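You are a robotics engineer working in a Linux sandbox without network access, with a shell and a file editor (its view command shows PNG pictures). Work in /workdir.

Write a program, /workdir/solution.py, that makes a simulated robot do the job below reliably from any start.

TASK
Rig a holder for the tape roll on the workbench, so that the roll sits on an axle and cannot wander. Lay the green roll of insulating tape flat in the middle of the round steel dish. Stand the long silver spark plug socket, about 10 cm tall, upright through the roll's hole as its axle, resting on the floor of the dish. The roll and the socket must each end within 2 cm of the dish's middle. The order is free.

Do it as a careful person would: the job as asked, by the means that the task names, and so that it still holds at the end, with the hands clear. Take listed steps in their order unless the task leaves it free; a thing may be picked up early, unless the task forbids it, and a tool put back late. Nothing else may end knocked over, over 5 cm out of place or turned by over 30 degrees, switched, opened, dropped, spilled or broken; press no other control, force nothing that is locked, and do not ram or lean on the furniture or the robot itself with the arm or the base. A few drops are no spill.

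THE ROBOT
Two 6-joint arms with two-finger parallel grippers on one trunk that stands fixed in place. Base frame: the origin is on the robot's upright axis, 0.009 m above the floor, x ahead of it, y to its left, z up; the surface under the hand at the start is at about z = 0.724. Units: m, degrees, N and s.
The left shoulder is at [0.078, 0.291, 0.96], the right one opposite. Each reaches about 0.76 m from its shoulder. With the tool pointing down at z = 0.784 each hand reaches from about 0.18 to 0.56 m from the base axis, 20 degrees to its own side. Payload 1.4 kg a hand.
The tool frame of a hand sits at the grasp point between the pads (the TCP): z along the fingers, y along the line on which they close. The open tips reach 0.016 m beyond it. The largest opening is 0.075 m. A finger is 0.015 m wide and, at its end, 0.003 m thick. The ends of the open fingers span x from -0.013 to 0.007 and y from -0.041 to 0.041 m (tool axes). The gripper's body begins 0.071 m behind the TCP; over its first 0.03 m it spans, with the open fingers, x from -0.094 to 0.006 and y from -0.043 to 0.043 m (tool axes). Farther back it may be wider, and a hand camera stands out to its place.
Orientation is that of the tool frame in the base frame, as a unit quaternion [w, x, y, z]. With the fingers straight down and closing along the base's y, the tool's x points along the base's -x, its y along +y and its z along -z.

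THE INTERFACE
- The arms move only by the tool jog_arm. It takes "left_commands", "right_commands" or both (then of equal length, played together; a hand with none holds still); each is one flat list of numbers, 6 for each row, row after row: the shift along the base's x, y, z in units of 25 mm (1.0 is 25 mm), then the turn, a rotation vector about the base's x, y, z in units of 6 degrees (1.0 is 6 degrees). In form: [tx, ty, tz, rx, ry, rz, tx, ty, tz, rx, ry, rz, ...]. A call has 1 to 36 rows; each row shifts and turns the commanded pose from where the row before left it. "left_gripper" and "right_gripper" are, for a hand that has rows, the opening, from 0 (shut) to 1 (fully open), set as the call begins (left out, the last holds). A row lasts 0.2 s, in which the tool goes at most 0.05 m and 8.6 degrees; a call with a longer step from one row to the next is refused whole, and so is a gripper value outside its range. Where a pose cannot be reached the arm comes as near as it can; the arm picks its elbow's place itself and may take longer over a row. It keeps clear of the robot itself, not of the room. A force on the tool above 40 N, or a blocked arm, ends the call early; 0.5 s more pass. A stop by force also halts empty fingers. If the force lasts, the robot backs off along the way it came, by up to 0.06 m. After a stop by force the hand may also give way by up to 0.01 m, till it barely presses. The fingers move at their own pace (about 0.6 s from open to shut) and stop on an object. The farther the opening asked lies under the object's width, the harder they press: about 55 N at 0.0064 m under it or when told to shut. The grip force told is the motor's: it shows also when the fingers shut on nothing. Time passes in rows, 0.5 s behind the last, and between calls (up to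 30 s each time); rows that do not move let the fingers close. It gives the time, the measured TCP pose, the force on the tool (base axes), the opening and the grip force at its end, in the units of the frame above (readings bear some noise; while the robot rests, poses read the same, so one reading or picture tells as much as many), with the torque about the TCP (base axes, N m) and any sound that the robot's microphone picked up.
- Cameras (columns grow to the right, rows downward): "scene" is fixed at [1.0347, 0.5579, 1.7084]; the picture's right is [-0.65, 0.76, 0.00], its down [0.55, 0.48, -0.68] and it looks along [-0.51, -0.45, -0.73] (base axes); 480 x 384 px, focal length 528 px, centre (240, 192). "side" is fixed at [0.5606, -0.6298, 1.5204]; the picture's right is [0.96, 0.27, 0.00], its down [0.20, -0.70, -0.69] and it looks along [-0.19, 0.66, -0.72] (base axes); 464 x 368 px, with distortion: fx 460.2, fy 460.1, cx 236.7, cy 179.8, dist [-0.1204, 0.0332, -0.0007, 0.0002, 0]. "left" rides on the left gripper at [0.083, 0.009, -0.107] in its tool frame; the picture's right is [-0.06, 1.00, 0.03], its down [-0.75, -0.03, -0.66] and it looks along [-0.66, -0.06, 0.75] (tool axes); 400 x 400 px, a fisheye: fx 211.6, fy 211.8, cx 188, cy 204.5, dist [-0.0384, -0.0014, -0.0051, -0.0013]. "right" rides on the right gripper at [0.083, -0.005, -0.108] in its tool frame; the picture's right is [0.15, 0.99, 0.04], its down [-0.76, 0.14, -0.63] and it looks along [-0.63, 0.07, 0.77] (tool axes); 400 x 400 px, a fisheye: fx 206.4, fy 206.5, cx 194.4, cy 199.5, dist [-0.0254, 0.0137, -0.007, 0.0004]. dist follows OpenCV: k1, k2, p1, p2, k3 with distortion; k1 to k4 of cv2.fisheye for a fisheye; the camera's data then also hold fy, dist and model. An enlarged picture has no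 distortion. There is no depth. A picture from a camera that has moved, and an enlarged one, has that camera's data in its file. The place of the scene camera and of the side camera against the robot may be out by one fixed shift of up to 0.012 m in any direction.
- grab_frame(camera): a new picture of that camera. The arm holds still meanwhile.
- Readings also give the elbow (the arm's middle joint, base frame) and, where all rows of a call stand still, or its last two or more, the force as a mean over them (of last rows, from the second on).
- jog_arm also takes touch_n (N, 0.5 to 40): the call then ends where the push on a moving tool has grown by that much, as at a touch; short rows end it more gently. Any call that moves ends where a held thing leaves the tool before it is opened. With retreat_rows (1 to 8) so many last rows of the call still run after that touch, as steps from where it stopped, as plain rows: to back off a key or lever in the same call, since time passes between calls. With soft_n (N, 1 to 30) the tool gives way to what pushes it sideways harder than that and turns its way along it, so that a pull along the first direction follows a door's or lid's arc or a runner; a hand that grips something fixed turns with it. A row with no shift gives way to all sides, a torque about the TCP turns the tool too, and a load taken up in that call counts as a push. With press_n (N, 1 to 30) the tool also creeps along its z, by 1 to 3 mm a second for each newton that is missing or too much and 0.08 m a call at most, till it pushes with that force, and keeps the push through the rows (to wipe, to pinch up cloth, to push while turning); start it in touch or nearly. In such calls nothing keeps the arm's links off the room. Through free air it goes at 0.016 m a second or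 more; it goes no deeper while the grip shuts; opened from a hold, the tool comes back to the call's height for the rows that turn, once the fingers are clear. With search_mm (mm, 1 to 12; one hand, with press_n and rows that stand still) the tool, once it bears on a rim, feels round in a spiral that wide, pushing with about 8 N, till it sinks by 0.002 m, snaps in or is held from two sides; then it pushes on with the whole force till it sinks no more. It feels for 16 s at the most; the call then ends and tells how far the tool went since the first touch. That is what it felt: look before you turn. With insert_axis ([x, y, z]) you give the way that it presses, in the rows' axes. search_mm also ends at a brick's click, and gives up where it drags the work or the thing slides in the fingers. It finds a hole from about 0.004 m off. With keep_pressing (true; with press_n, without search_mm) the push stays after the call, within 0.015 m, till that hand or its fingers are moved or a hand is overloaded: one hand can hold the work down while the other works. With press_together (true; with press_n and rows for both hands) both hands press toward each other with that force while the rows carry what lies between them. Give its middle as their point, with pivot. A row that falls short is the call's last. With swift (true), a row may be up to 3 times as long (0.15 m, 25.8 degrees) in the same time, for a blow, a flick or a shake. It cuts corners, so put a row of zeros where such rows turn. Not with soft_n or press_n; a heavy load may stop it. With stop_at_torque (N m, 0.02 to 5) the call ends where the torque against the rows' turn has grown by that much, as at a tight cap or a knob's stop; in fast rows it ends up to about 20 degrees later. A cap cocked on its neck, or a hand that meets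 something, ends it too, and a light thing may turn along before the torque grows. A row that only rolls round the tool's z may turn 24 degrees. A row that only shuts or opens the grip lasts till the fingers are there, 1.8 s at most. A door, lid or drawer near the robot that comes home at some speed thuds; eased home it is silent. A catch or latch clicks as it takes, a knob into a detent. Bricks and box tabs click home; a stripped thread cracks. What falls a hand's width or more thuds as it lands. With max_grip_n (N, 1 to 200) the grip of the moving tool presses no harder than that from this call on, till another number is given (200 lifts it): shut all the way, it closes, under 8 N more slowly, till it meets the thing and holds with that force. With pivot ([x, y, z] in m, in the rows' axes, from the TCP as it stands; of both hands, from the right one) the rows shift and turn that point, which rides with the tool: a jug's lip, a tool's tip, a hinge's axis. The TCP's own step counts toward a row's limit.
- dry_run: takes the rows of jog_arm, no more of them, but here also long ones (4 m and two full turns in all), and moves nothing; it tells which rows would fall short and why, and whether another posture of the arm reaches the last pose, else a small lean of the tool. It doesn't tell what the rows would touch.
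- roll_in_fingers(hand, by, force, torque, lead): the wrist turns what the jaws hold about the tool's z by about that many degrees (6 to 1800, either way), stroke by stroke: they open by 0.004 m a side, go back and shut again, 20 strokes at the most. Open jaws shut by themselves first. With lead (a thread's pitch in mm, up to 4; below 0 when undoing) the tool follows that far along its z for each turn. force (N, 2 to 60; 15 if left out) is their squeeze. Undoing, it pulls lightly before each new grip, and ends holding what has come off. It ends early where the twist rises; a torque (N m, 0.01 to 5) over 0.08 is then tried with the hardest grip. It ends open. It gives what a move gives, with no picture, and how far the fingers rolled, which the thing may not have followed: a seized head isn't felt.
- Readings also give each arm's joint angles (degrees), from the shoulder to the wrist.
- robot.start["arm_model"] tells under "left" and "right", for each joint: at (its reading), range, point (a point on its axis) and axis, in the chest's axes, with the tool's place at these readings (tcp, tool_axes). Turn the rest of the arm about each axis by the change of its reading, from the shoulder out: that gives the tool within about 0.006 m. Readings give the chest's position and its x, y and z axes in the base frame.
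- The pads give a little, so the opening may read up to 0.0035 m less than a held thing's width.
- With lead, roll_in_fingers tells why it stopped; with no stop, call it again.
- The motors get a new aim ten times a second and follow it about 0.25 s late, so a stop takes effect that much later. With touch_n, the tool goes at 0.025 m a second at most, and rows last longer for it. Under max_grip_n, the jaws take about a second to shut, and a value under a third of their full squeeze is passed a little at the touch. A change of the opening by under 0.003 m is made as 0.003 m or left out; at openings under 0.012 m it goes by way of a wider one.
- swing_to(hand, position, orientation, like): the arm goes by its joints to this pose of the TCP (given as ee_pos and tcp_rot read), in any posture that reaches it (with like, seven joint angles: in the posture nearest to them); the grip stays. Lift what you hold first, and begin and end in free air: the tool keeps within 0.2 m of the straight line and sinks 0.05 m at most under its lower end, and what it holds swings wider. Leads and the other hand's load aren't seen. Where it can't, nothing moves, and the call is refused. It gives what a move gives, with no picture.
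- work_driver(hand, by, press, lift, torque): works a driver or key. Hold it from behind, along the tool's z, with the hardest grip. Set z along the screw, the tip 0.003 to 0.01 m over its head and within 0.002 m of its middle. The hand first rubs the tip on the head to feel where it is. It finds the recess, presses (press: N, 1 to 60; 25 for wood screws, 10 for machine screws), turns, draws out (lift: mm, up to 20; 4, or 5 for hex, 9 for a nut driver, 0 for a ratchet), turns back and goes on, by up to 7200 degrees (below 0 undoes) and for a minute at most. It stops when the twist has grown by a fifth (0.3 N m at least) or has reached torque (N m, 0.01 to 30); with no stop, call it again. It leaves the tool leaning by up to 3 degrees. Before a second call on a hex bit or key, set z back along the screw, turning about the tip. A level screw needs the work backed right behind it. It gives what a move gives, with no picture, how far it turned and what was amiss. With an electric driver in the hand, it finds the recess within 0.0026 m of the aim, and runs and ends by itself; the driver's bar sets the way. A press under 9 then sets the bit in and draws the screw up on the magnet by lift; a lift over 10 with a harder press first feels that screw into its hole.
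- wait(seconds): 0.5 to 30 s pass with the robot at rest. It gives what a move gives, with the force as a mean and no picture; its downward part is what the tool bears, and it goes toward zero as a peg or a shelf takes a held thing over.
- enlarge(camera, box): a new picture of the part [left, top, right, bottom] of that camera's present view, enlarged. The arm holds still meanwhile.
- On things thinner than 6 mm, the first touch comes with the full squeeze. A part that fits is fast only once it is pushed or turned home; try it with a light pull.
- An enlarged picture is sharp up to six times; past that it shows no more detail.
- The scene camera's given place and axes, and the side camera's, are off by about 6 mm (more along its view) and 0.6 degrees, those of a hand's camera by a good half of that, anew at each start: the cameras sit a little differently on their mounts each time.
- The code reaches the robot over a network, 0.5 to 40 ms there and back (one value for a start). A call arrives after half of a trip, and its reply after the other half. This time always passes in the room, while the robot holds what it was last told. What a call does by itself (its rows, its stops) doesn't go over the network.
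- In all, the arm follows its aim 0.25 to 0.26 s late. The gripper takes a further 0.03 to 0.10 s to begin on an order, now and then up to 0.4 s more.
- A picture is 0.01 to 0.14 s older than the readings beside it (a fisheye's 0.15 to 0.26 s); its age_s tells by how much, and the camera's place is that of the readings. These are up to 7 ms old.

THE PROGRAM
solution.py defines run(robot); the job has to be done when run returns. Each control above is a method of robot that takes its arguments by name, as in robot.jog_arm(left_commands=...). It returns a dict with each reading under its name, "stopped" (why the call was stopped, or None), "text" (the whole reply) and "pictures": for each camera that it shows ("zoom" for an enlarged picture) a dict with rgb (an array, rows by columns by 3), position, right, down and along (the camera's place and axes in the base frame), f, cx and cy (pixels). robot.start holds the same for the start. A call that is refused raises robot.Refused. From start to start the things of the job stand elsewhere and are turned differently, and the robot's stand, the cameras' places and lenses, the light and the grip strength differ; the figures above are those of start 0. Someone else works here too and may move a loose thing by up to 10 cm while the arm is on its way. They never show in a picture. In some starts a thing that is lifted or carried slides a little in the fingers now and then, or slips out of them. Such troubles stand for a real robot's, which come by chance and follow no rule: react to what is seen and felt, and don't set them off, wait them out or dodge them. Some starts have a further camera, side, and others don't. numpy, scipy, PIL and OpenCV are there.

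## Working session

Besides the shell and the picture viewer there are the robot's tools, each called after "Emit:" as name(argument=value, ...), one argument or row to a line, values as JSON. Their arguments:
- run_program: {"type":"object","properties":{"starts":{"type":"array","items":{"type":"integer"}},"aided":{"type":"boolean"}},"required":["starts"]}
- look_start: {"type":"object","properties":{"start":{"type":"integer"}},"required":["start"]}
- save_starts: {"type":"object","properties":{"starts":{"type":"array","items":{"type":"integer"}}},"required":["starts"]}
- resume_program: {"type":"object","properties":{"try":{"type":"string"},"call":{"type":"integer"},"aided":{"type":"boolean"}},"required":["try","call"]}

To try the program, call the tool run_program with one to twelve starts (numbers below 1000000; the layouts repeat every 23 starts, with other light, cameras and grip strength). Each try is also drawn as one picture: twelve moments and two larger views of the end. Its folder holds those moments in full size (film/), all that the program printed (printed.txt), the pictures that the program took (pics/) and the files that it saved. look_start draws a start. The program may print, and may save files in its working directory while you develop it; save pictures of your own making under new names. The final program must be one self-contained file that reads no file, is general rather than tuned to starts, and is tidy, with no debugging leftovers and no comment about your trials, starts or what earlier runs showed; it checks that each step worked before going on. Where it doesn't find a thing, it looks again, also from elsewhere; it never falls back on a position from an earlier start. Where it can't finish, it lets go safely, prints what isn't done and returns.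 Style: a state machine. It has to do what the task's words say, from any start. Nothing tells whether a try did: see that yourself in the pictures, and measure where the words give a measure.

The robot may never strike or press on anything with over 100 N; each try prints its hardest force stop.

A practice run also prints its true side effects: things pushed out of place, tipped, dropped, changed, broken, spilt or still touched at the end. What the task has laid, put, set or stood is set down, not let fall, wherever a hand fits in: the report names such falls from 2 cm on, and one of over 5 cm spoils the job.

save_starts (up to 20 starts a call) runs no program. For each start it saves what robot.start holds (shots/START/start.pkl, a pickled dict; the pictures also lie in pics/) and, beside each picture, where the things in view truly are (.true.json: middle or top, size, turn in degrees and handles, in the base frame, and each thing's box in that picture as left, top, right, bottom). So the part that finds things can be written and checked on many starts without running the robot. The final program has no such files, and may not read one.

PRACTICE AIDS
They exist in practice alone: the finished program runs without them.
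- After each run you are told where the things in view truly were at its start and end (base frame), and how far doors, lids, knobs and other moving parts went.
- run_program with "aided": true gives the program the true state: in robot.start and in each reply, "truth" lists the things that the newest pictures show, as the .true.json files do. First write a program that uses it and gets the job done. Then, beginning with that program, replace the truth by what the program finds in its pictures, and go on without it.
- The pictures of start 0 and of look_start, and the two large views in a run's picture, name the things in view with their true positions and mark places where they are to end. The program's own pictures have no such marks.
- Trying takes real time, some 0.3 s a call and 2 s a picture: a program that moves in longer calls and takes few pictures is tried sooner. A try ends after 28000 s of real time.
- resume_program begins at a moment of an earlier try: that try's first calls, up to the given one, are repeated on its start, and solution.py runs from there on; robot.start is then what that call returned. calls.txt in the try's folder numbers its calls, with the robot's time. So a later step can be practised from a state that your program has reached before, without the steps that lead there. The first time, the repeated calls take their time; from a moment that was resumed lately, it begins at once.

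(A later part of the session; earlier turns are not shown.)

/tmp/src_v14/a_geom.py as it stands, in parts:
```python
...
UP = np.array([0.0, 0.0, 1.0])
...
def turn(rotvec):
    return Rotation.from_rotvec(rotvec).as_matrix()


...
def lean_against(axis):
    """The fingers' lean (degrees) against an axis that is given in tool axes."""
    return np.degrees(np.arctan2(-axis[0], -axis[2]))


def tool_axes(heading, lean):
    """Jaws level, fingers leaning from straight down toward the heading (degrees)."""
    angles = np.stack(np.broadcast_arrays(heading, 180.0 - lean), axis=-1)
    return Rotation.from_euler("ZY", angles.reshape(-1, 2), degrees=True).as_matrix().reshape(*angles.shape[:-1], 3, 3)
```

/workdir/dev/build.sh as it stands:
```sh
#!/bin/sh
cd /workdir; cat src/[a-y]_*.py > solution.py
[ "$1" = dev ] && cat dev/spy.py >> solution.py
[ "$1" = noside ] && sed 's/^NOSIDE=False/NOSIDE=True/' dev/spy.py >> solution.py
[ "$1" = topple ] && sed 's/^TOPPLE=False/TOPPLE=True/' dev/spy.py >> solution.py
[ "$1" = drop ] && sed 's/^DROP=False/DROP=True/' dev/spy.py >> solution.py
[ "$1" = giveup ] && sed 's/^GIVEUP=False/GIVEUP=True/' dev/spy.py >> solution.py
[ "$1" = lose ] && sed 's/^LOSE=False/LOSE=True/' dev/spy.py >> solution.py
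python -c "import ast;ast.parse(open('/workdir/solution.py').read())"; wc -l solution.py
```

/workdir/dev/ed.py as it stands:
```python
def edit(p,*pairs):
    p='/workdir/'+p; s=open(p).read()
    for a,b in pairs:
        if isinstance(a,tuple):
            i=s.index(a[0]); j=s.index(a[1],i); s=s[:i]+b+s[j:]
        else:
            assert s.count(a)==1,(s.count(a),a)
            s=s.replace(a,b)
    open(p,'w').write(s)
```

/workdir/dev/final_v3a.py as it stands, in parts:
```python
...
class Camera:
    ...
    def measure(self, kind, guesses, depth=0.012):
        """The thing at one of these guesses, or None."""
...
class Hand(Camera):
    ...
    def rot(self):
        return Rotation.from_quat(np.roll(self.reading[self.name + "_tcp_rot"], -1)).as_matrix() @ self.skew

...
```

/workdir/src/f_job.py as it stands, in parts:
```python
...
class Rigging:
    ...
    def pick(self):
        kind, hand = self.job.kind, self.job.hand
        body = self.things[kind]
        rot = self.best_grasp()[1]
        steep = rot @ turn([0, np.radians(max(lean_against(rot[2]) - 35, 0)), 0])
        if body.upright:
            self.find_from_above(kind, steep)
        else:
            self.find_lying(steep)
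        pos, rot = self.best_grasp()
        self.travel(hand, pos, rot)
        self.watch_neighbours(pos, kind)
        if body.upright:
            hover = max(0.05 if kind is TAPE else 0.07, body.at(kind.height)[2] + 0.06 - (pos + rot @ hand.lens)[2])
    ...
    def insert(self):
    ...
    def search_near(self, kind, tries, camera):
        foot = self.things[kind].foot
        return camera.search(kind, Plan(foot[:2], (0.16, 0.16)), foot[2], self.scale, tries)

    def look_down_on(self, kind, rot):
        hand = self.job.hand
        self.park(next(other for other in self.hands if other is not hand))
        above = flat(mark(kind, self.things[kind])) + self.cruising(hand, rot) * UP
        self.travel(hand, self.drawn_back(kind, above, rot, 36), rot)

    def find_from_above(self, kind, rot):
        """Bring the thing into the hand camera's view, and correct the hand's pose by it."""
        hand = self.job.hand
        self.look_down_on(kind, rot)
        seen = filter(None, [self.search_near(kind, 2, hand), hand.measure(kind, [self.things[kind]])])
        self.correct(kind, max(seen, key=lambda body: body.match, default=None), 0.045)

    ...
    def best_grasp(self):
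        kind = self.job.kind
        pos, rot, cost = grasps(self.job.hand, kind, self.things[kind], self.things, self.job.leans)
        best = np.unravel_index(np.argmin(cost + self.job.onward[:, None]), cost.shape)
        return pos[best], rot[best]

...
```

View /workdir/dev/t.png

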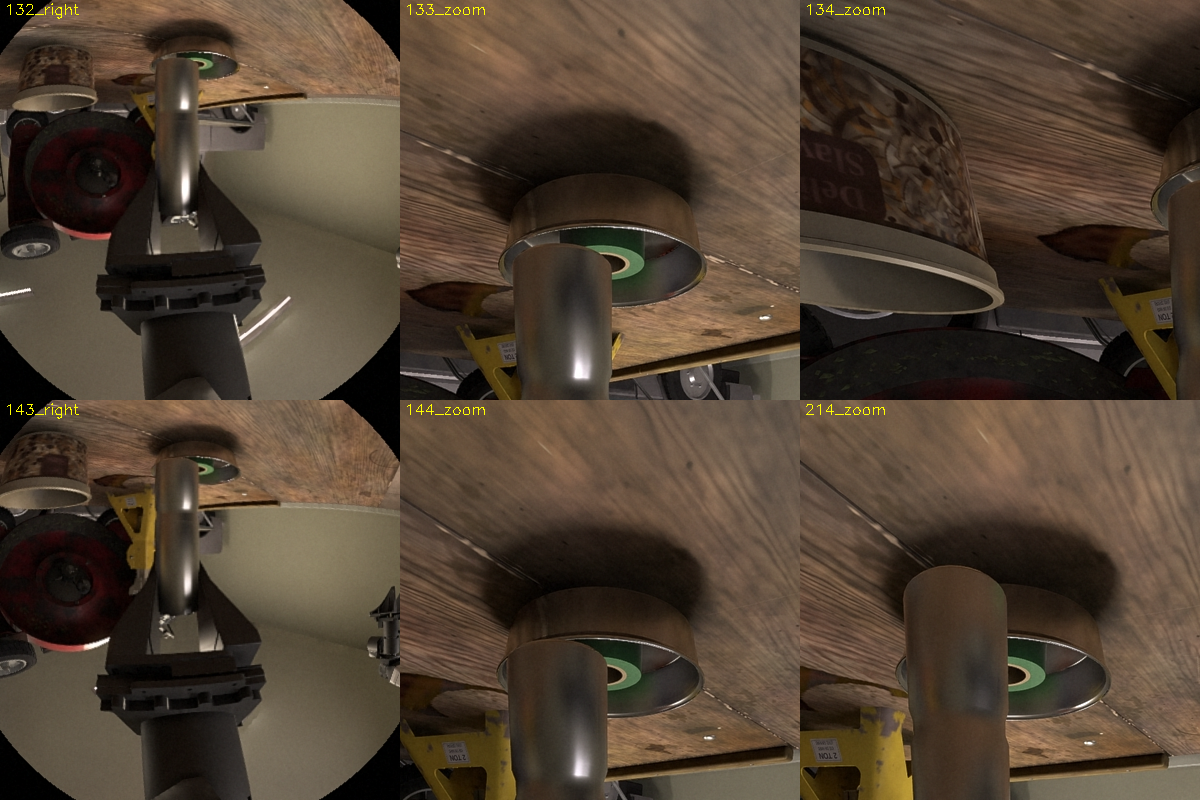

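```bash
cd /workdir && python - <<'E'
import sys; sys.path.insert(0,'dev')
from ed import edit
edit('src/a_geom.py',("""def tool_axes(heading, lean):
""",'''def steepened(rot, lean):
    """That orientation, with the fingers brought to within so many degrees of straight down."""
    return rot @ turn([0, np.radians(max(lean_against(rot[2]) - lean, 0)), 0])


def tool_axes(heading, lean):
'''))
edit('src/f_job.py',("""        rot = self.best_grasp()[1]
        steep = rot @ turn([0, np.radians(max(lean_against(rot[2]) - 35, 0)), 0])
""","""        steep = steepened(self.best_grasp()[1], 35)
"""),('''        """Bring the thing into the hand camera's view, and correct the hand's pose by it."""
        hand = self.job.hand
        self.look_down_on(kind, rot)
        seen = filter(None, [self.search_near(kind, 2, hand), hand.measure(kind, [self.things[kind]])])
''','''        """Find the thing with the hand's camera, if need be more steeply and from either side; correct the hand's pose by it."""
        hand = self.job.hand
        for viewing in (rot, turn(0.25 * UP) @ steepened(rot, 30), turn(-0.25 * UP) @ steepened(rot, 20)):
            self.look_down_on(kind, viewing)
            seen = list(filter(None, [self.search_near(kind, 2, hand), hand.measure(kind, [self.things[kind]])]))
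            if seen:
                break
'''))
E
sh dev/build.sh dev; awk '{print length}' src/*.py | sort -n | tail -3
```

```text
1566 solution.py
129
131
133
```

Emit:
run_program(
  starts=[856135],
  aided=true,
)

```text
start 856135: the program ran to its end; ended at 138 s after 152 calls; force stops 0; side effects: none; picture: runs/054_start856135/film.png
truly, at the start (base frame, m): insulating tape middle [0.459, -0.05, 0.812], turned 60.0 degrees; steel parts dish middle [0.661, -0.013, 0.824], turned -80.0 degrees; spark plug socket middle [0.431, 0.038, 0.853], turned 148.0 degrees
truly, at the end (base frame, m): insulating tape middle [0.657, -0.013, 0.827], turned 9.0 degrees; steel parts dish middle [0.661, -0.013, 0.824], turned -80.0 degrees; spark plug socket middle [0.657, -0.012, 0.868], turned 145.0 degrees
truly, parts that move: jack stand post slides from 0 (shut) to 140 (open) mm: 27.6 at the start, 27.6 to 27.6 on the way, 27.6 at the end; jack stand release lever turns from 0 (shut) to 48 (open) degrees: -0 at the start, -0 to -0 on the way, -0 at the end
PICK: stopped in row 7 (right hand): the held thing left the tool; the commanded pose is now the measured one
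Done: the roll lies in the middle of the dish and the socket stands through it.
```

```bash
cd /workdir && sed -n '/== INSERT/,$p' runs/054_start856135/log.txt | cut -c1-150 | grep -v '^[0-9]* *mv .*xxx' | awk '!(/fit dish/ && c++%3)' | head -60; sed -n 1,200p dev/spy.py | grep -n "TOPPLE\|LOSE" 
```

```text
107 == INSERT i[0.663, -0.011, 0.827]t0 s[0.661, -0.013, 0.824]t0 s[0.427, 0.036, 0.963]t1
108       mv r [ 0.477 -0.134  0.994] lean 62 [ 2.4 -0.4  6.9] [-0.7 -0.9  0. ] [1.4, 1.5, -3.3] 0.026
111     fit dish_o 0.48 [0.62 0.18] at [ 0.668 -0.     0.803] moved [ 1. -1.  1.] [-0.3  0.2]
111     fit dish_o 0.35 [0.39 0.28] at [ 0.639 -0.028  0.813] moved [-1. -3. -1.] [2.8 1.5]
114       mv r [ 0.663 -0.015  0.964] lean 30 [-111.1  -48.7   -1.6] [0.5 0.7 0.3] [-8.4, -2.3, -4.3] 0.026
117     fit dish_o 0.42 [0.43 0.39] at [0.699 0.023 0.782] moved [-28. -12.  16.] [-3.7 -2.3]
117     fit dish_o 0.42 [0.43 0.39] at [0.699 0.023 0.782] moved [-13.  -7.   4.] [-3.7 -2.2]
118   correct dish offset [-5.  -3.5 -6.8] skew [ 1.5 -0.2  0.7]
119       mv r [ 0.667 -0.008  0.994] lean 62 [-0.1 -1.   1.7] [-0.6  0.2 -0.5] [1.2, -0.7, -0.2] 0.026
120       mv r [ 0.669 -0.007  0.95 ] lean 62 [-0.6 -0.1 -1.8] [-0.2 -0.1 -0.2] [-0.9, -0.2, 0.1] 0.026
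122     fit tape_o 0.80 [0.94 0.98 0.83 0.91 0.04 0.61 0.12] at [ 0.675 -0.017  0.816] moved [  3. -12.  -0.] [0.6 2.8]
122   correct tape roll offset [ -2.  -14.7  -6.9] skew [ 1.5 -0.2  0.7]
123     fit shaft_ 0.59 [0.62 0.62 0.58 0.46] at [0.68  0.011 0.867] moved [11.  5. -2.] [-7.6 -3.1]
123     fit shaft_ 0.59 [0.62 0.62 0.57 0.46] at [0.68  0.011 0.867] moved [11.  5.  8.] [-7.8 -3.2]
123   held [64.2 -0.3 51.1] [-0.807  0.01  -0.591] foot-hole [ 7.5 15.5 30.6] tape-dish [ 2.8  2.3 14.3] i[0.663, -0.011, 0.827]t0 s[0.661, -0.013, 0.
124       mv r [ 0.669 -0.007  0.93 ] lean 54 [ 2.  -1.5  0.5] [ 0.2 -0.4 -0.1] [4.8, 2.4, -0.2] 0.026
125       mv r [ 0.669 -0.007  0.93 ] lean 54 [-0.5  0.9 -2.2] [-0.2  0.4  0.2] [-10.3, -4.8, -2.7] 0.026
126       mv r [ 0.669 -0.007  0.93 ] lean 54 [1.  1.5 0.8] [ 0.1 -0.2  0.1] [16.1, 6.4, -0.5] 0.026
127       mv r [ 0.669 -0.007  0.93 ] lean 54 [-0.6 -1.2 -7.3] [-0.2  0.5  0.1] [-0.9, -0.3, -3.1] 0.026
129     fit tape_o 0.58 [0.67 0.61 0.5  0.89 0.09 0.53 0.14] at [ 0.67  -0.003  0.819] moved [-2.  2.  3.] [0.4 2.6]
129   correct tape roll offset [ -4.2 -12.   -4. ] skew [ 1.5 -0.2  0.7]
130     fit shaft_ 0.64 [0.53 0.64 0.67 0.87] at [ 0.674 -0.008  0.838] moved [ 1.  1. -0.] [-1.2 -0.8]
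130     fit shaft_ 0.64 [0.54 0.64 0.67 0.83] at [ 0.674 -0.008  0.838] moved [ 1.  1. 10.] [-1.3 -0.9]
130   held [63.6 -0.3 52.2] [-0.788  0.007 -0.616] foot-hole [ 1.7 -3.   1.8] tape-dish [ 2.8  2.3 14.3] i[0.663, -0.011, 0.827]t0 s[0.661, -0.013, 0.
131       mv r [ 0.67  -0.006  0.931] lean 52 [-1.3 -0.5  8.1] [ 0.3 -0.8  0.1] [-10.4, -5.4, -3.4] 0.026
132       mv r [ 0.67  -0.006  0.931] lean 52 [-4.3 -1.3 -6.2] [-0.5  0.8  0.2] [-17.1, -8.9, -4.7] 0.026
133       mv r [ 0.67  -0.006  0.931] lean 52 [0.1 0.7 0.5] [ 0.2 -0.5 -0.1] [-6.1, -3.7, -2.7] 0.026
134       mv r [ 0.67  -0.006  0.931] lean 52 [-3.  -0.8 -2.6] [-0.1  0.5 -0. ] [-3.9, -1.9, -3.3] 0.026
136     fit tape_o 0.60 [0.68 0.67 0.49 0.89 0.13 0.59 0.17] at [ 0.668 -0.005  0.82 ] moved [-4. -0.  4.] [0.3 2.7]
136   correct tape roll offset [ -7.9 -11.2  -0.5] skew [ 1.5 -0.2  0.7]
137     fit shaft_ 0.68 [0.57 0.65 0.73 0.91] at [ 0.672 -0.007  0.843] moved [0. 0. 0.] [ 0.2 -0. ]
137     fit shaft_ 0.68 [0.57 0.65 0.73 0.9 ] at [ 0.672 -0.007  0.843] moved [ 0.  0. 10.] [ 0.1 -0.1]
137   held [63.5 -0.2 52.3] [-0.784  0.005 -0.62 ] foot-hole [ 0.1 -1.9  6.2] tape-dish [ 2.8  2.3 14.3] i[0.663, -0.011, 0.827]t0 s[0.661, -0.013, 0.
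138       mv r [ 0.671 -0.006  0.918] lean 52 [-0.2  0.5  0.7] [-0.1  0.1 -0. ] [-2.1, -1.3, -2.6] 0.026
139       mv r [ 0.671 -0.006  0.912] lean 52 [0.6 0.7 0.5] [0.1 0.2 0.2] [1.7, 0.3, -2.5] 0.026
140       mv r [ 0.671 -0.006  0.906] lean 52 [-0.7 -1.3 -5.5] [ 0.1  0.3 -0. ] [13.1, 4.8, -2.2] 0.026
140   lower gap -6.5 i[0.663, -0.012, 0.827]t0 s[0.661, -0.013, 0.824]t0 s[0.658, -0.015, 0.872]t3
141       mv r [ 0.668 -0.008  0.905] lean 52 [ 0.2 -0.2  1.3] [ 0.2 -0.2 -0.2] [10.6, 3.7, -0.9] 0.026
142       mv r [ 0.666 -0.009  0.899] lean 52 [ 0.7 -0.3 -0.5] [ 0.  -0.1 -0.2] [10.8, 3.4, -1.7] 0.026
143       mv r [ 0.666 -0.009  0.891] lean 52 [-0.6  0.2  4.6] [ 0.1 -0.1 -0.1] [5.2, 1.9, -1.5] 0.026
144       mv r [ 0.666 -0.009  0.889] lean 52 [3.4 1.1 4.4] [ 0.6 -1.6  0. ] [-6.3, -2.1, -2.3] 0.026
145       mv r [ 0.666 -0.009  0.886] lean 52 [2.1 0.9 7.2] [ 0.2 -1.   0. ] [-6.2, -3.4, -0.2] 0.026
146       mv r [ 0.666 -0.009  0.886] lean 52 [2.  1.1 6.8] [ 0.3 -0.9  0.1] [-5.6, -2.5, -0.8] 0.026
146   lower gap 14.8 i[0.657, -0.013, 0.827]t0 s[0.661, -0.013, 0.824]t0 s[0.655, -0.015, 0.869]t4
147   grip 0.0748
147 == WITHDRAW i[0.657, -0.013, 0.827]t0 s[0.661, -0.013, 0.824]t0 s[0.657, -0.012, 0.868]t0
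148       mv r [ 0.668 -0.008  0.968] lean 53 [-7.4 -2.6  1. ] [ 0.2 -0.6  0. ] [-11.3, -4.2, -2.7] 0.0748
149       mv r [ 0.261 -0.106  1.054] lean 20 [-0.9  1.8  8. ] [ 0.4 -0.4  0.7] [3.5, 0.4, 1.9] 0.0748
149 == SURVEY i[0.657, -0.013, 0.827]t0 s[0.661, -0.013, 0.824]t0 s[0.657, -0.012, 0.868]t0
151     fit tape_o 0.70 [0.76 0.73 0.7  0.96 0.44 0.2  0.35] at [ 0.664 -0.01   0.813] moved [-8. -5. -3.] [ 0.1 -0.1]
152     fit socket 0.70 [0.71 0.67 0.07 0.71 0.86 0.79 0.91 0.94 0.95 0.96 0.94] at [ 0.666 -0.005  0.815] moved [-5.  1. -1.] [-0.2 -0.8]
152  things {'tape roll': array([ 0.666, -0.007,  0.816]), 'dish': array([ 0.669, -0.007,  0.802]), 'socket': array([ 0.666, -0.006,  0.816])} 1.01902
152 == DECIDE i[0.657, -0.013, 0.827]t0 s[0.661, -0.013, 0.824]t0 s[0.657, -0.012, 0.868]t0
152 PRINT Done: the roll lies in the middle of the dish and the socket stands through it.
7:TOPPLE=False
10:LOSE=False
33:        if TOPPLE and 0.02<s.opening<0.035 and not T.get('toppled'):
38:            pr('TOPPLE',way); s.move(p,R@s.rot,0.03); s.grip(1.0); raise Trouble('toppled on purpose')
56:        if LOSE:
```

```bash
cd /workdir && sh dev/build.sh && cp solution.py dev/final_v4.py && python -c "
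import numpy as np
rng=np.random.default_rng(78)
print([int(rng.integers(200,43000))*23+k for k in range(23)])"
```

```text
1471 solution.py
[725972, 416922, 192558, 905444, 90486, 514630, 188100, 828674, 38464, 371114, 419967, 565305, 338802, 378409, 131367, 323694, 648041, 576420, 505857, 667295, 403256, 841591, 816453]
```

Emit:
run_program(
  starts=[725972,416922,192558,905444,90486,514630,188100,828674,38464,371114,419967,565305],
)

```text
start 725972: the program ran to its end; ended at 101 s after 130 calls; force stops 0; side effects: none; picture: runs/055_start725972/film.png
truly, at the start (base frame, m): insulating tape middle [0.474, -0.107, 0.733], turned 21.0 degrees; steel parts dish middle [0.619, 0.069, 0.744], turned 29.0 degrees; spark plug socket middle [0.344, -0.024, 0.77], turned -142.0 degrees; ratchet middle [0.262, -0.4, 0.739], turned -139.0 degrees; extension bar middle [0.317, -0.494, 0.733], turned -170.0 degrees; socket middle [0.399, -0.437, 0.737], turned -102.0 degrees; new spark plug middle [0.185, -0.639, 0.735], turned -33.0 degrees; spark plug carton middle [0.19, -0.633, 0.732], turned -123.0 degrees; funnel middle [0.308, -0.717, 0.786], turned -117.0 degrees; wire brush middle [0.081, -0.614, 0.742], turned -135.0 degrees; lid middle [0.403, -0.803, 0.931], turned -139.0 degrees; spare jack stand release lever middle [0.217, -0.823, 0.892], turned to -0.0 degrees (shut 0.0, open 48.0); spare jack stand post middle [0.232, -0.86, 0.918], slid to -0.0 (shut 0.0, open 0.127); new air filter middle [0.145, -0.744, 0.733], turned -106.0 degrees; motor oil bottle middle [0.403, -0.803, 0.831], turned -139.0 degrees; spare jack stand middle [0.233, -0.861, 0.842], turned -126.0 degrees
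truly, at the end (base frame, m): insulating tape middle [0.629, 0.067, 0.746], turned 62.0 degrees; steel parts dish middle [0.619, 0.069, 0.744], turned 29.0 degrees; spark plug socket middle [0.626, 0.069, 0.783], turned -116.0 degrees; extension bar middle [0.317, -0.494, 0.733], turned -170.0 degrees; ratchet middle [0.262, -0.4, 0.739], turned -139.0 degrees; socket middle [0.399, -0.437, 0.737], turned -102.0 degrees; new spark plug middle [0.185, -0.639, 0.735], turned -33.0 degrees; spark plug carton middle [0.19, -0.633, 0.732], turned -123.0 degrees; funnel middle [0.308, -0.717, 0.786], turned -117.0 degrees; wire brush middle [0.081, -0.614, 0.742], turned -135.0 degrees; spare jack stand release lever middle [0.217, -0.823, 0.892], turned to -0.0 degrees (shut 0.0, open 48.0); new air filter middle [0.145, -0.744, 0.733], turned -106.0 degrees; motor oil bottle middle [0.403, -0.803, 0.831], turned -139.0 degrees; spare jack stand post middle [0.232, -0.86, 0.918], slid to -0.0 (shut 0.0, open 0.127); spare jack stand middle [0.233, -0.861, 0.842], turned -126.0 degrees
truly, parts that move: spare jack stand release lever turns from 0 (shut) to 48 (open) degrees: -0 at the start, -0 to -0 on the way, -0 at the end; spare jack stand post slides from 0 (shut) to 127 (open) mm: -0 at the start, -0 to -0 on the way, -0 at the end
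Done: the roll lies in the middle of the dish and the socket stands through it.

start 416922: the program ran to its end; ended at 94 s after 109 calls; force stops 0; side effects: none; picture: runs/055_start416922/film.png
truly, at the start (base frame, m): insulating tape middle [0.533, -0.176, 0.717], turned -145.0 degrees; steel parts dish middle [0.713, 0.066, 0.728], turned -94.0 degrees; spark plug socket middle [0.567, 0.029, 0.753], turned -10.0 degrees; ratchet middle [0.355, -0.395, 0.724], turned -132.0 degrees; socket middle [0.453, -0.422, 0.722], turned -104.0 degrees; extension bar middle [0.428, -0.519, 0.717], turned -162.0 degrees; new spark plug middle [0.283, -0.579, 0.72], turned -47.0 degrees; spark plug carton middle [0.289, -0.573, 0.717], turned -137.0 degrees
truly, at the end (base frame, m): insulating tape middle [0.713, 0.064, 0.73], turned -120.0 degrees; steel parts dish middle [0.713, 0.066, 0.728], turned -94.0 degrees; spark plug socket middle [0.713, 0.064, 0.766], turned 4.0 degrees; new spark plug middle [0.283, -0.579, 0.72], turned -47.0 degrees; spark plug carton middle [0.289, -0.573, 0.717], turned -137.0 degrees; ratchet middle [0.355, -0.395, 0.724], turned -132.0 degrees; wire brush middle [0.163, -0.592, 0.729], turned -138.0 degrees; extension bar middle [0.428, -0.519, 0.717], turned -162.0 degrees; socket middle [0.453, -0.422, 0.722], turned -104.0 degrees; funnel middle [0.377, -0.702, 0.766], turned -130.0 degrees; spare jack stand release lever middle [0.296, -0.813, 0.872], turned to -0.0 degrees (shut 0.0, open 48.0); lid middle [0.505, -0.743, 0.91], turned -101.0 degrees; new air filter middle [0.222, -0.751, 0.718], turned -106.0 degrees; spare jack stand post middle [0.311, -0.849, 0.897], slid to -0.0 (shut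 0.0, open 0.123); motor oil bottle middle [0.505, -0.743, 0.813], turned -101.0 degrees; spare jack stand middle [0.312, -0.85, 0.823], turned -125.0 degrees
truly, parts that move: spare jack stand release lever turns from 0 (shut) to 48 (open) degrees: -0 at the start, -0 to -0 on the way, -0 at the end; spare jack stand post slides from 0 (shut) to 123 (open) mm: -0 at the start, -0 to -0 on the way, -0 at the end; jack stand release lever turns from 0 (shut) to 48 (open) degrees: -0 at the start, -0 to -0 on the way, -0 at the end; jack stand post slides from 0 (shut) to 123 (open) mm: 24.3 at the start, 24.3 to 24.3 on the way, 24.3 at the end
Done: the roll lies in the middle of the dish and the socket stands through it.

start 192558: the program ran to its end; ended at 321 s after 395 calls; force stops 0; side effects: socket tipped; socket on the floor; socket was dropped, not set down; picture: runs/055_start192558/film.png
truly, at the start (base frame, m): insulating tape middle [0.378, -0.043, 0.743], turned 126.0 degrees; steel parts dish middle [0.665, 0.316, 0.754], turned 61.0 degrees; spark plug socket middle [0.475, 0.215, 0.78], turned -84.0 degrees; socket middle [0.459, -0.28, 0.747], turned -123.0 degrees; ratchet middle [0.306, -0.31, 0.75], turned -97.0 degrees; extension bar middle [0.392, -0.378, 0.743], turned -117.0 degrees
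truly, at the end (base frame, m): insulating tape middle [0.675, 0.311, 0.757], turned 164.0 degrees; steel parts dish middle [0.665, 0.316, 0.754], turned 61.0 degrees; spark plug socket middle [0.279, 0.317, 0.008], turned -51.0 degrees; spare jack stand release lever middle [0.318, -0.701, 0.904], turned to -0.0 degrees (shut 0.0, open 48.0); new spark plug middle [0.28, -0.544, 0.746], turned 10.0 degrees; spark plug carton middle [0.278, -0.536, 0.743], turned -80.0 degrees; wire brush middle [0.172, -0.539, 0.753], turned -124.0 degrees; funnel middle [0.434, -0.526, 0.796], turned -95.0 degrees; new air filter middle [0.228, -0.608, 0.743], turned -134.0 degrees; ratchet middle [0.306, -0.31, 0.75], turned -97.0 degrees; lid middle [0.502, -0.638, 0.943], turned -136.0 degrees; spare jack stand middle [0.337, -0.737, 0.853], turned -120.0 degrees; extension bar middle [0.392, -0.378, 0.743], turned -117.0 degrees; motor oil bottle middle [0.502, -0.638, 0.842], turned -136.0 degrees; socket middle [0.459, -0.28, 0.747], turned -123.0 degrees
truly, parts that move: spare jack stand post slides from 0 (shut) to 128 (open) mm: -0 at the start, -0 to -0 on the way, -0 at the end; spare jack stand release lever turns from 0 (shut) to 48 (open) degrees: -0 at the start, -0 to -0 on the way, -0 at the end
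PICK: stopped in row 5 (left hand): the held thing left the tool; the commanded pose is now the measured one
Not found: socket
Not done: the socket is not stood through it there

start 905444: the program ran to its end; ended at 87 s after 111 calls; force stops 0; side effects: none; picture: runs/055_start905444/film.png
truly, at the start (base frame, m): insulating tape middle [0.556, -0.095, 0.788], turned 155.0 degrees; steel parts dish middle [0.613, 0.174, 0.8], turned -61.0 degrees; spark plug socket middle [0.477, 0.039, 0.828], turned 19.0 degrees; extension bar middle [0.297, -0.473, 0.787], turned -132.0 degrees; ratchet middle [0.237, -0.363, 0.796], turned -121.0 degrees; socket middle [0.38, -0.375, 0.792], turned -127.0 degrees; funnel middle [0.348, -0.645, 0.841], turned -117.0 degrees; new spark plug middle [0.152, -0.603, 0.791], turned -25.0 degrees; spark plug carton middle [0.156, -0.596, 0.788], turned -115.0 degrees; lid middle [0.458, -0.726, 1.001], turned -108.0 degrees; motor oil bottle middle [0.458, -0.726, 0.893], turned -108.0 degrees; new air filter middle [0.126, -0.696, 0.788], turned -137.0 degrees; wire brush middle [0.068, -0.619, 0.799], turned -127.0 degrees; spare jack stand post middle [0.234, -0.837, 0.986], slid to -0.0 (shut 0.0, open 0.137); spare jack stand middle [0.236, -0.838, 0.905], turned -123.0 degrees
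truly, at the end (base frame, m): insulating tape middle [0.615, 0.175, 0.802], turned 176.0 degrees; steel parts dish middle [0.613, 0.174, 0.8], turned -61.0 degrees; spark plug socket middle [0.617, 0.175, 0.842], turned 42.0 degrees; extension bar middle [0.297, -0.473, 0.787], turned -132.0 degrees; ratchet middle [0.237, -0.363, 0.796], turned -121.0 degrees; funnel middle [0.348, -0.645, 0.841], turned -117.0 degrees; socket middle [0.38, -0.375, 0.792], turned -127.0 degrees; new spark plug middle [0.152, -0.603, 0.791], turned -25.0 degrees; spark plug carton middle [0.156, -0.596, 0.788], turned -115.0 degrees; lid middle [0.458, -0.726, 1.001], turned -108.0 degrees; spare jack stand release lever middle [0.217, -0.798, 0.959], turned to -0.0 degrees (shut 0.0, open 48.0); motor oil bottle middle [0.458, -0.726, 0.893], turned -108.0 degrees; new air filter middle [0.126, -0.696, 0.788], turned -137.0 degrees; spare jack stand post middle [0.234, -0.837, 0.986], slid to -0.0 (shut 0.0, open 0.137); wire brush middle [0.068, -0.619, 0.799], turned -127.0 degrees; spare jack stand middle [0.236, -0.838, 0.905], turned -123.0 degrees
truly, parts that move: spare jack stand post slides from 0 (shut) to 137 (open) mm: -0 at the start, -0 to -0 on the way, -0 at the end; spare jack stand release lever turns from 0 (shut) to 48 (open) degrees: -0 at the start, -0 to -0 on the way, -0 at the end
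Done: the roll lies in the middle of the dish and the socket stands through it.

start 90486: the program ran to its end; ended at 102 s after 117 calls; force stops 0; side effects: none; picture: runs/055_start90486/film.png
truly, at the start (base frame, m): insulating tape middle [0.536, -0.149, 0.813], turned 122.0 degrees; steel parts dish middle [0.456, 0.184, 0.825], turned -171.0 degrees; spark plug socket middle [0.517, -0.036, 0.854], turned 37.0 degrees; ratchet middle [0.581, -0.536, 0.82], turned -95.0 degrees; socket middle [0.705, -0.407, 0.818], turned -134.0 degrees; extension bar middle [0.704, -0.561, 0.813], turned -82.0 degrees
truly, at the end (base frame, m): insulating tape middle [0.456, 0.185, 0.828], turned 150.0 degrees; steel parts dish middle [0.456, 0.184, 0.825], turned -171.0 degrees; spark plug socket middle [0.457, 0.182, 0.869], turned 47.0 degrees; ratchet middle [0.581, -0.536, 0.82], turned -95.0 degrees
Done: the roll lies in the middle of the dish and the socket stands through it.

start 514630: the program ran to its end; ended at 174 s after 194 calls; force stops 0; side effects: none; picture: runs/055_start514630/film.png
truly, at the start (base frame, m): insulating tape middle [0.369, -0.039, 0.79], turned 84.0 degrees; steel parts dish middle [0.57, 0.074, 0.802], turned -131.0 degrees; spark plug socket middle [0.428, 0.064, 0.83], turned 107.0 degrees; ratchet middle [0.285, -0.349, 0.798], turned -153.0 degrees; socket middle [0.41, -0.368, 0.795], turned -101.0 degrees; extension bar middle [0.285, -0.445, 0.79], turned -137.0 degrees
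truly, at the end (base frame, m): insulating tape middle [0.569, 0.073, 0.805], turned 102.0 degrees; steel parts dish middle [0.57, 0.074, 0.802], turned -131.0 degrees; spark plug socket middle [0.572, 0.075, 0.845], turned 125.0 degrees; extension bar middle [0.285, -0.445, 0.79], turned -137.0 degrees; ratchet middle [0.285, -0.349, 0.798], turned -153.0 degrees; new spark plug middle [0.183, -0.572, 0.793], turned -81.0 degrees; socket middle [0.41, -0.368, 0.795], turned -101.0 degrees; spark plug carton middle [0.191, -0.57, 0.789], turned -171.0 degrees; funnel middle [0.287, -0.685, 0.847], turned -98.0 degrees; wire brush middle [0.093, -0.548, 0.802], turned -142.0 degrees; spare jack stand release lever middle [0.218, -0.784, 0.962], turned to -0.0 degrees (shut 0.0, open 48.0); lid middle [0.416, -0.778, 1.004], turned 160.0 degrees; new air filter middle [0.078, -0.66, 0.791], turned -138.0 degrees; spare jack stand post middle [0.233, -0.823, 0.99], slid to -0.0 (shut 0.0, open 0.137); motor oil bottle middle [0.416, -0.778, 0.896], turned 160.0 degrees; spare jack stand middle [0.234, -0.824, 0.908], turned -126.0 degrees
truly, parts that move: spare jack stand release lever turns from 0 (shut) to 48 (open) degrees: -0 at the start, -0 to -0 on the way, -0 at the end; spare jack stand post slides from 0 (shut) to 137 (open) mm: -0 at the start, -0 to -0 on the way, -0 at the end
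PICK: stopped in row 5 (left hand): the held thing left the tool; the commanded pose is now the measured one
PICK: stopped in row 5 (left hand): the held thing left the tool; the commanded pose is now the measured one
PICK: stopped in row 5 (right hand): the held thing left the tool; the commanded pose is now the measured one
Done: the roll lies in the middle of the dish and the socket stands through it.

start 188100: the program ran to its end; ended at 108 s after 121 calls; force stops 0; side effects: none; picture: runs/055_start188100/film.png
truly, at the start (base frame, m): insulating tape middle [0.46, -0.049, 0.812], turned 61.0 degrees; steel parts dish middle [0.661, -0.013, 0.824], turned -80.0 degrees; spark plug socket middle [0.431, 0.038, 0.853], turned 148.0 degrees; ratchet middle [0.569, -0.532, 0.82], turned -108.0 degrees; socket middle [0.673, -0.455, 0.817], turned -129.0 degrees; plastic tub middle [0.769, -0.251, 0.849], turned -53.0 degrees; extension bar middle [0.683, -0.581, 0.812], turned -113.0 degrees
truly, at the end (base frame, m): insulating tape middle [0.662, -0.012, 0.827], turned 39.0 degrees; steel parts dish middle [0.661, -0.013, 0.824], turned -80.0 degrees; spark plug socket middle [0.664, -0.014, 0.868], turned 152.0 degrees; ratchet middle [0.569, -0.532, 0.82], turned -108.0 degrees
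truly, parts that move: jack stand post slides from 0 (shut) to 140 (open) mm: 27.6 at the start, 27.6 to 27.6 on the way, 27.6 at the end; jack stand release lever turns from 0 (shut) to 48 (open) degrees: -0 at the start, -0 to -0 on the way, -0 at the end
Done: the roll lies in the middle of the dish and the socket stands through it.

start 828674: the program ran to its end; ended at 93 s after 110 calls; force stops 0; side effects: none; picture: runs/055_start828674/film.png
truly, at the start (base frame, m): insulating tape middle [0.426, -0.753, 0.794], turned 139.0 degrees; steel parts dish middle [0.634, -0.351, 0.806], turned 138.0 degrees; spark plug socket middle [0.335, -0.578, 0.834], turned 117.0 degrees
truly, at the end (base frame, m): insulating tape middle [0.638, -0.352, 0.808], turned -179.0 degrees; steel parts dish middle [0.634, -0.351, 0.806], turned 138.0 degrees; spark plug socket middle [0.637, -0.353, 0.849], turned 151.0 degrees
truly, parts that move: jack stand release lever turns from 0 (shut) to 48 (open) degrees: -0 at the start, -0 to -0 on the way, -0 at the end
Done: the roll lies in the middle of the dish and the socket stands through it.

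start 38464: the program ran to its end; ended at 104 s after 138 calls; force stops 0; side effects: none; picture: runs/055_start38464/film.png
truly, at the start (base frame, m): insulating tape middle [0.503, 0.251, 0.802], turned -163.0 degrees; steel parts dish middle [0.519, 0.466, 0.814], turned 100.0 degrees; spark plug socket middle [0.402, 0.373, 0.842], turned 38.0 degrees; new spark plug middle [0.528, -0.343, 0.805], turned -36.0 degrees; spark plug carton middle [0.533, -0.336, 0.802], turned -126.0 degrees; wire brush middle [0.493, -0.412, 0.811], turned -86.0 degrees; ratchet middle [0.468, -0.086, 0.809], turned -98.0 degrees; new air filter middle [0.588, -0.432, 0.802], turned -96.0 degrees; extension bar middle [0.573, -0.136, 0.801], turned -76.0 degrees; funnel middle [0.691, -0.254, 0.86], turned -116.0 degrees; socket middle [0.557, -0.013, 0.806], turned -50.0 degrees; spare jack stand release lever middle [0.726, -0.451, 0.976], turned to -0.0 degrees (shut 0.0, open 48.0); spare jack stand middle [0.767, -0.469, 0.921], turned -82.0 degrees; spare jack stand post middle [0.765, -0.469, 1.004], slid to -0.0 (shut 0.0, open 0.139)
truly, at the end (base frame, m): insulating tape middle [0.517, 0.467, 0.816], turned -122.0 degrees; steel parts dish middle [0.519, 0.466, 0.814], turned 100.0 degrees; spark plug socket middle [0.52, 0.469, 0.857], turned 45.0 degrees; wire brush middle [0.493, -0.412, 0.811], turned -86.0 degrees; new spark plug middle [0.528, -0.343, 0.805], turned -36.0 degrees; spark plug carton middle [0.533, -0.336, 0.802], turned -126.0 degrees; new air filter middle [0.588, -0.432, 0.802], turned -96.0 degrees
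truly, parts that move: spare jack stand release lever turns from 0 (shut) to 48 (open) degrees: -0 at the start, -0 to -0 on the way, -0 at the end; spare jack stand post slides from 0 (shut) to 139 (open) mm: -0 at the start, -0 to -0 on the way, -0 at the end
PICK: the tape roll is not where it was
Done: the roll lies in the middle of the dish and the socket stands through it.

start 371114: the program ran to its end; ended at 180 s after 204 calls; force stops 0; side effects: none; picture: runs/055_start371114/film.png
truly, at the start (base frame, m): insulating tape middle [0.391, -0.116, 0.788], turned 135.0 degrees; steel parts dish middle [0.686, 0.07, 0.8], turned 177.0 degrees; spark plug socket middle [0.475, 0.048, 0.828], turned -102.0 degrees; socket middle [0.397, -0.469, 0.793], turned -176.0 degrees; ratchet middle [0.314, -0.452, 0.794], turned -92.0 degrees
truly, at the end (base frame, m): insulating tape middle [0.688, 0.071, 0.802], turned 132.0 degrees; steel parts dish middle [0.686, 0.07, 0.8], turned 177.0 degrees; spark plug socket middle [0.69, 0.068, 0.842], turned -74.0 degrees; ratchet middle [0.314, -0.452, 0.794], turned -92.0 degrees; socket middle [0.397, -0.469, 0.793], turned -176.0 degrees; extension bar middle [0.222, -0.599, 0.788], turned 176.0 degrees; new spark plug middle [0.151, -0.677, 0.791], turned -84.0 degrees; spark plug carton middle [0.159, -0.676, 0.787], turned -174.0 degrees; funnel middle [0.253, -0.784, 0.84], turned -97.0 degrees; lid middle [0.372, -0.857, 1.0], turned -147.0 degrees; wire brush middle [0.048, -0.69, 0.798], turned -135.0 degrees; new air filter middle [0.093, -0.773, 0.788], turned -145.0 degrees; motor oil bottle middle [0.372, -0.857, 0.893], turned -147.0 degrees; spare jack stand release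 lever middle [0.168, -0.887, 0.958], turned to -0.0 degrees (shut 0.0, open 48.0)
truly, parts that move: spare jack stand release lever turns from 0 (shut) to 48 (open) degrees: -0 at the start, -0 to -0 on the way, -0 at the end
PICK: stopped in row 7 (left hand): the held thing left the tool; the commanded pose is now the measured one
PICK: stopped in row 7 (left hand): the held thing left the tool; the commanded pose is now the measured one
PICK: stopped in row 6 (left hand): the held thing left the tool; the commanded pose is now the measured one
Done: the roll lies in the middle of the dish and the socket stands through it.

start 419967: the program ran to its end; ended at 110 s after 129 calls; force stops 0; side effects: none; picture: runs/055_start419967/film.png
truly, at the start (base frame, m): insulating tape middle [0.703, -0.047, 0.807], turned 46.0 degrees; steel parts dish middle [0.564, 0.153, 0.819], turned 9.0 degrees; spark plug socket middle [0.412, 0.109, 0.848], turned -66.0 degrees; ratchet middle [0.629, -0.376, 0.813], turned -37.0 degrees; socket middle [0.732, -0.272, 0.812], turned -140.0 degrees; extension bar middle [0.761, -0.409, 0.807], turned -108.0 degrees
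truly, at the end (base frame, m): insulating tape middle [0.566, 0.153, 0.822], turned 66.0 degrees; steel parts dish middle [0.564, 0.153, 0.819], turned 9.0 degrees; spark plug socket middle [0.569, 0.151, 0.863], turned -47.0 degrees
Done: the roll lies in the middle of the dish and the socket stands through it.

start 565305: the program ran to its end; ended at 155 s after 172 calls; force stops 0; side effects: none; picture: runs/055_start565305/film.png
truly, at the start (base frame, m): insulating tape middle [0.283, 0.191, 0.719], turned -9.0 degrees; steel parts dish middle [0.528, 0.531, 0.729], turned -175.0 degrees; spark plug socket middle [0.254, 0.347, 0.755], turned -11.0 degrees; ratchet middle [0.369, -0.061, 0.726], turned -116.0 degrees; socket middle [0.485, 0.035, 0.723], turned -150.0 degrees; extension bar middle [0.5, -0.098, 0.718], turned -85.0 degrees; new spark plug middle [0.472, -0.273, 0.721], turned -5.0 degrees; spark plug carton middle [0.473, -0.265, 0.718], turned -95.0 degrees; funnel middle [0.601, -0.155, 0.765], turned -112.0 degrees
truly, at the end (base frame, m): insulating tape middle [0.528, 0.528, 0.732], turned 77.0 degrees; steel parts dish middle [0.528, 0.531, 0.729], turned -175.0 degrees; spark plug socket middle [0.531, 0.528, 0.768], turned 71.0 degrees; wire brush middle [0.38, -0.367, 0.728], turned -67.0 degrees; sponge middle [0.51, -0.705, 0.914]; new air filter middle [0.502, -0.38, 0.719], turned -121.0 degrees; spare jack stand release lever middle [0.614, -0.378, 0.874], turned to -0.0 degrees (shut 0.0, open 48.0); new spark plug middle [0.472, -0.273, 0.721], turned -5.0 degrees; spark plug carton middle [0.473, -0.265, 0.718], turned -95.0 degrees; spare jack stand post middle [0.648, -0.397, 0.9],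 slid to -0.0 (shut 0.0, open 0.125); spare jack stand middle [0.649, -0.396, 0.825], turned -85.0 degrees
truly, parts that move: spare jack stand release lever turns from 0 (shut) to 48 (open) degrees: -0 at the start, -0 to -0 on the way, -0 at the end; spare jack stand post slides from 0 (shut) to 125 (open) mm: -0 at the start, -0 to -0 on the way, -0 at the end; jack stand release lever turns from 0 (shut) to 48 (open) degrees: -0 at the start, -0 to -0 on the way, -0 at the end; jack stand post slides from 0 (shut) to 125 (open) mm: 24.5 at the start, 24.5 to 24.5 on the way, 24.5 at the end
PICK: stopped in row 5 (left hand): the held thing left the tool; the commanded pose is now the measured one
Done: the roll lies in the middle of the dish and the socket stands through it.
```

```bash
cd /workdir && sh dev/build.sh dev && sed -n 1,75p dev/spy.py | cut -c1-200; cat dev/exp_grip.py | head -70
```

```text
1566 solution.py


# ======== development wrapper
import pickle, time, traceback
_run=run
NOSIDE=False
TOPPLE=False
DROP=False
GIVEUP=False
LOSE=False
def instrument(pr,T):
    np.set_printoptions(precision=4,suppress=True,linewidth=220)
    mm=lambda v:(np.asarray(v)*1000).round(1)
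    def wrap(cls,name,after=None,before=None):
        f=getattr(cls,name)
        def g(*a,**k):
            if before: before(*a,**k)
            r=f(*a,**k)
            if after: after(r,*a,**k)
            return r
        setattr(cls,name,g)
    tr=lambda:' '.join(f"{n[0]}{T[n]['centre']}t{T[n].get('tilt')}" for n in('insulating tape','steel parts dish','spark plug socket') if n in T)
    for st in State:
        if st is not State.END: wrap(Rigging,st.name.lower(),before=lambda s,st=st:pr('==',st.name,tr()))
    wrap(Rigging,'survey',lambda r,s:pr(' things',{k.name:(b.foot.round(3),b.axis.round(2)) if b.axis[2]<.999 else b.foot.round(3) for k,b in s.things.items()},s.scale))
    wrap(Rigging,'decide',lambda r,s:pr(' job',round(s.job.cost,2),'stroke',s.job.hand.name,s.job.start,s.job.way) if r is State.TIP_OVER else s.job and r is State.PICK and pr(' job',round(s.job.cost,
    wrap(Hand,'move',lambda r,s,p,R,*a,**k:pr('      mv',s.name[0],p.round(3),'lean %.0f'%np.degrees(np.arccos(-R[2,2])),mm(s.pos-p),np.degrees(turn_between(R,s.rot)).round(1),s.reading[s.name+'_conta
    wrap(Hand,'lower',lambda r,s,*a,**k:pr('  lower gap',mm(r),tr()))
    wrap(Hand,'grip',lambda r,s,*a,**k:pr('  grip',s.opening))
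    wrap(Rigging,'correct',lambda r,s,k,*a,**kw:pr('  correct',k.name,'offset',mm(s.job.hand.offset),'skew',np.degrees(turn_between(np.eye(3),s.job.hand.skew)).round(1)))
    wrap(Rigging,'measure_socket_and_roll',lambda r,s:pr('  held',mm(s.held.foot),s.held.axis.round(3),'foot-hole',mm(s.held.carried(s.job.hand.pos,s.job.hand.rot).foot-s.things[TAPE].at(TAPE_H)),'tap
    def topple(r,s,*a,**k):
        if TOPPLE and 0.02<s.opening<0.035 and not T.get('toppled'):
            T['toppled']=1; rng=np.random.default_rng(int(s.pos[0]*1e4))
            for _ in range(99):
                way=compass(36)[rng.integers(36)]; R=turn(np.cross(UP,way)*np.radians(24)); p=s.pos+(R@UP-UP)*0.078+0.006*UP
                if way[0]>-0.6+1.0*(s.pos[0]<0.4) and s.inverse(p[None],(R@s.rot)[None])[1][0]>0 and s.hang(R@s.rot)<0.06: break
            pr('TOPPLE',way); s.move(p,R@s.rot,0.03); s.grip(1.0); raise Trouble('toppled on purpose')
    wrap(Hand,'grip',topple)
    def drop(s,*a,**k):
        if DROP and not T.get('dropped'):
            T['dropped']=1; h=s.job.hand; rng=np.random.default_rng(int(h.pos[0]*1e5)); mode=[0,0,2,4,4][rng.integers(5)]; d=s.things[DISH].foot
            for _ in range(999):
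                way=compass(36)[rng.integers(36)]
                if mode<3: c=d+way*(rng.uniform(.115,.25) if mode<2 else rng.uniform(0,.03))+UP*(0.04 if mode<2 else 0.06); ln=lean_against(s.held.axis)-90
                else: c=d+way*(0.06 if mode==3 else 0.095)*s.scale+UP*0.08; ln=lean_against(s.held.axis)
                R=tool_axes(h.heading_to(c)+rng.uniform(-1,1)*(150 if mode<3 else 30),ln); p=c-R@s.held.at(TAPE_H/2)
                if h.inverse(p[None],R[None])[1][0]>0.01 and h.inverse(p[None]+.1*UP,R[None])[1][0]>0 and apart(c,s.things[SOCKET].foot)>.1 and c[0]>.33 and (mode>2 or strain(h,p[None,None],R[None,Non
                if _%200==199: mode=(mode+1)%5
            pr('DROP',mode,c); s.travel(h,p,R); h.settle(p,R,.004); h.grip(1.0); raise Trouble('dropped on purpose %d'%mode)
    wrap(Rigging,'lay',before=drop)
    def quit_(r,s,*a):
        if GIVEUP and s.job.kind is (SOCKET if s.scale>1 else TAPE): s.MAX_SETBACKS=2; raise Trouble('refused on purpose')
    wrap(Rigging,'come_over_dish',quit_)
    def lose(s):
        if LOSE:
            h=s.job.hand; p,R=h.pos,h.rot; h.move(p+turn(np.radians(133)*UP)@[.13,0,0],R); h.grip(1.0); h.move(p,R); raise Trouble('lost on purpose')
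    wrap(Rigging,'insert',before=lose)
    wrap(Rigging,'can_be',lambda r,s,k,b:r or pr(' REJECT',k.name,b.foot.round(3),b.axis.round(2)))
    def init(r,s,robot):
        if robot.start['clock']>1 and 'steel parts dish' in T: s.bench=T['steel parts dish']['foot_top_z'][0]; s.scale=s.bench/BENCH_H
    wrap(Rigging,'__init__',init)
    wrap(Rigging,'tie_cameras',lambda r,s:pr(' tie',[mm(c.offset) for c in s.cameras]))
    G=Camera.measure.__globals__; of=G['fit']
    def f2(view,o,g,*a,**k):
        b=of(view,o,g,*a,**k)
        if k.get('starts')==1: return b
        pr('    fit',o.__name__[:6],'%.2f'%b.match,b.matches.round(2)[:11],'at',b.foot.round(3),'moved',mm(b.foot-g.foot).round(0),np.degrees(b.axis[:2]).round(1)); FITS.append((view,o,g,b)); return b
    G['fit']=f2
FITS=[]
def run(robot):
    T={}; rec=[]; F=open('log.txt','w')
    def pr(*a): print(f'{len(rec):3d}',*a,file=F); F.flush()
    def upd(r):
        for t in r.get('truth',[]): T[t['name']]=t

def run(robot):
    np.set_printoptions(precision=3,suppress=True)
    class R:
        start=dict(robot.start,pictures={c:robot.grab_frame(camera=c)['pictures'][c] for c in('left','right')})
        def __getattr__(s,n): return getattr(robot,n)
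    def truth():
        return [(t['centre'],t.get('tilt')) for c in('scene',) for t in robot.grab_frame(camera=c)['truth'] if 'plug socket' in t['name']]
    name=min(('left','right'),key=lambda n:robot.start[n+'_ee_pos'][2]); h=Hand(R(),name)
    t=truth(); print(name,'lean',round(lean_against(h.rot[2])),h.pos,t)
    if DEEPER: h.lower(h.pos-DEEPER*UP,h.rot)
    h.grip(0.0,1.8,max_grip_n=FORCE); print('F',FORCE,h.opening,h.reading[name+'_finger_force'])
    h.grip((h.opening-0.002)/JAW_OPEN,1.8,max_grip_n=200); print('then',h.opening,h.reading[name+'_finger_force'],'heading',heading_of(h.rot[:,2]).round())
    try: h.move(h.pos+(0.067+DEEPER+h.hang(h.rot))*UP,h.rot,0.1)
    except Trouble as e: print(str(e)[:60])
    print(h.pos,h.opening,truth()); h.reading=robot.wait(seconds=2); print(h.opening,truth())
```

Emit:
run_program(
  starts=[192558],
  aided=true,
)

```text
start 192558: the program ran to its end; ended at 95 s after 114 calls; force stops 0; side effects: none; picture: runs/056_start192558/film.png
truly, at the start (base frame, m): insulating tape middle [0.378, -0.043, 0.743], turned 126.0 degrees; steel parts dish middle [0.665, 0.316, 0.754], turned 61.0 degrees; spark plug socket middle [0.475, 0.215, 0.78], turned -84.0 degrees; socket middle [0.459, -0.28, 0.747], turned -123.0 degrees; ratchet middle [0.306, -0.31, 0.75], turned -97.0 degrees; extension bar middle [0.392, -0.378, 0.743], turned -117.0 degrees
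truly, at the end (base frame, m): insulating tape middle [0.669, 0.314, 0.757], turned 174.0 degrees; steel parts dish middle [0.665, 0.316, 0.754], turned 61.0 degrees; spark plug socket middle [0.672, 0.314, 0.794], turned -60.0 degrees; spare jack stand release lever middle [0.318, -0.701, 0.904], turned to -0.0 degrees (shut 0.0, open 48.0); new spark plug middle [0.28, -0.544, 0.746], turned 10.0 degrees; spark plug carton middle [0.278, -0.536, 0.743], turned -80.0 degrees; wire brush middle [0.172, -0.539, 0.753], turned -124.0 degrees; funnel middle [0.434, -0.526, 0.796], turned -95.0 degrees; new air filter middle [0.228, -0.608, 0.743], turned -134.0 degrees; ratchet middle [0.306, -0.31, 0.75], turned -97.0 degrees; lid middle [0.502, -0.638, 0.943], turned -136.0 degrees; extension bar middle [0.392, -0.378, 0.743], turned -117.0 degrees; spare jack stand middle [0.337, -0.737, 0.853], turned -120.0 degrees; motor oil bottle middle [0.502, -0.638, 0.842], turned -136.0 degrees; socket middle [0.459, -0.28, 0.747], turned -123.0 degrees
truly, parts that move: spare jack stand post slides from 0 (shut) to 128 (open) mm: -0 at the start, -0 to -0 on the way, -0 at the end; spare jack stand release lever turns from 0 (shut) to 48 (open) degrees: -0 at the start, -0 to -0 on the way, -0 at the end
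Done: the roll lies in the middle of the dish and the socket stands through it.
```

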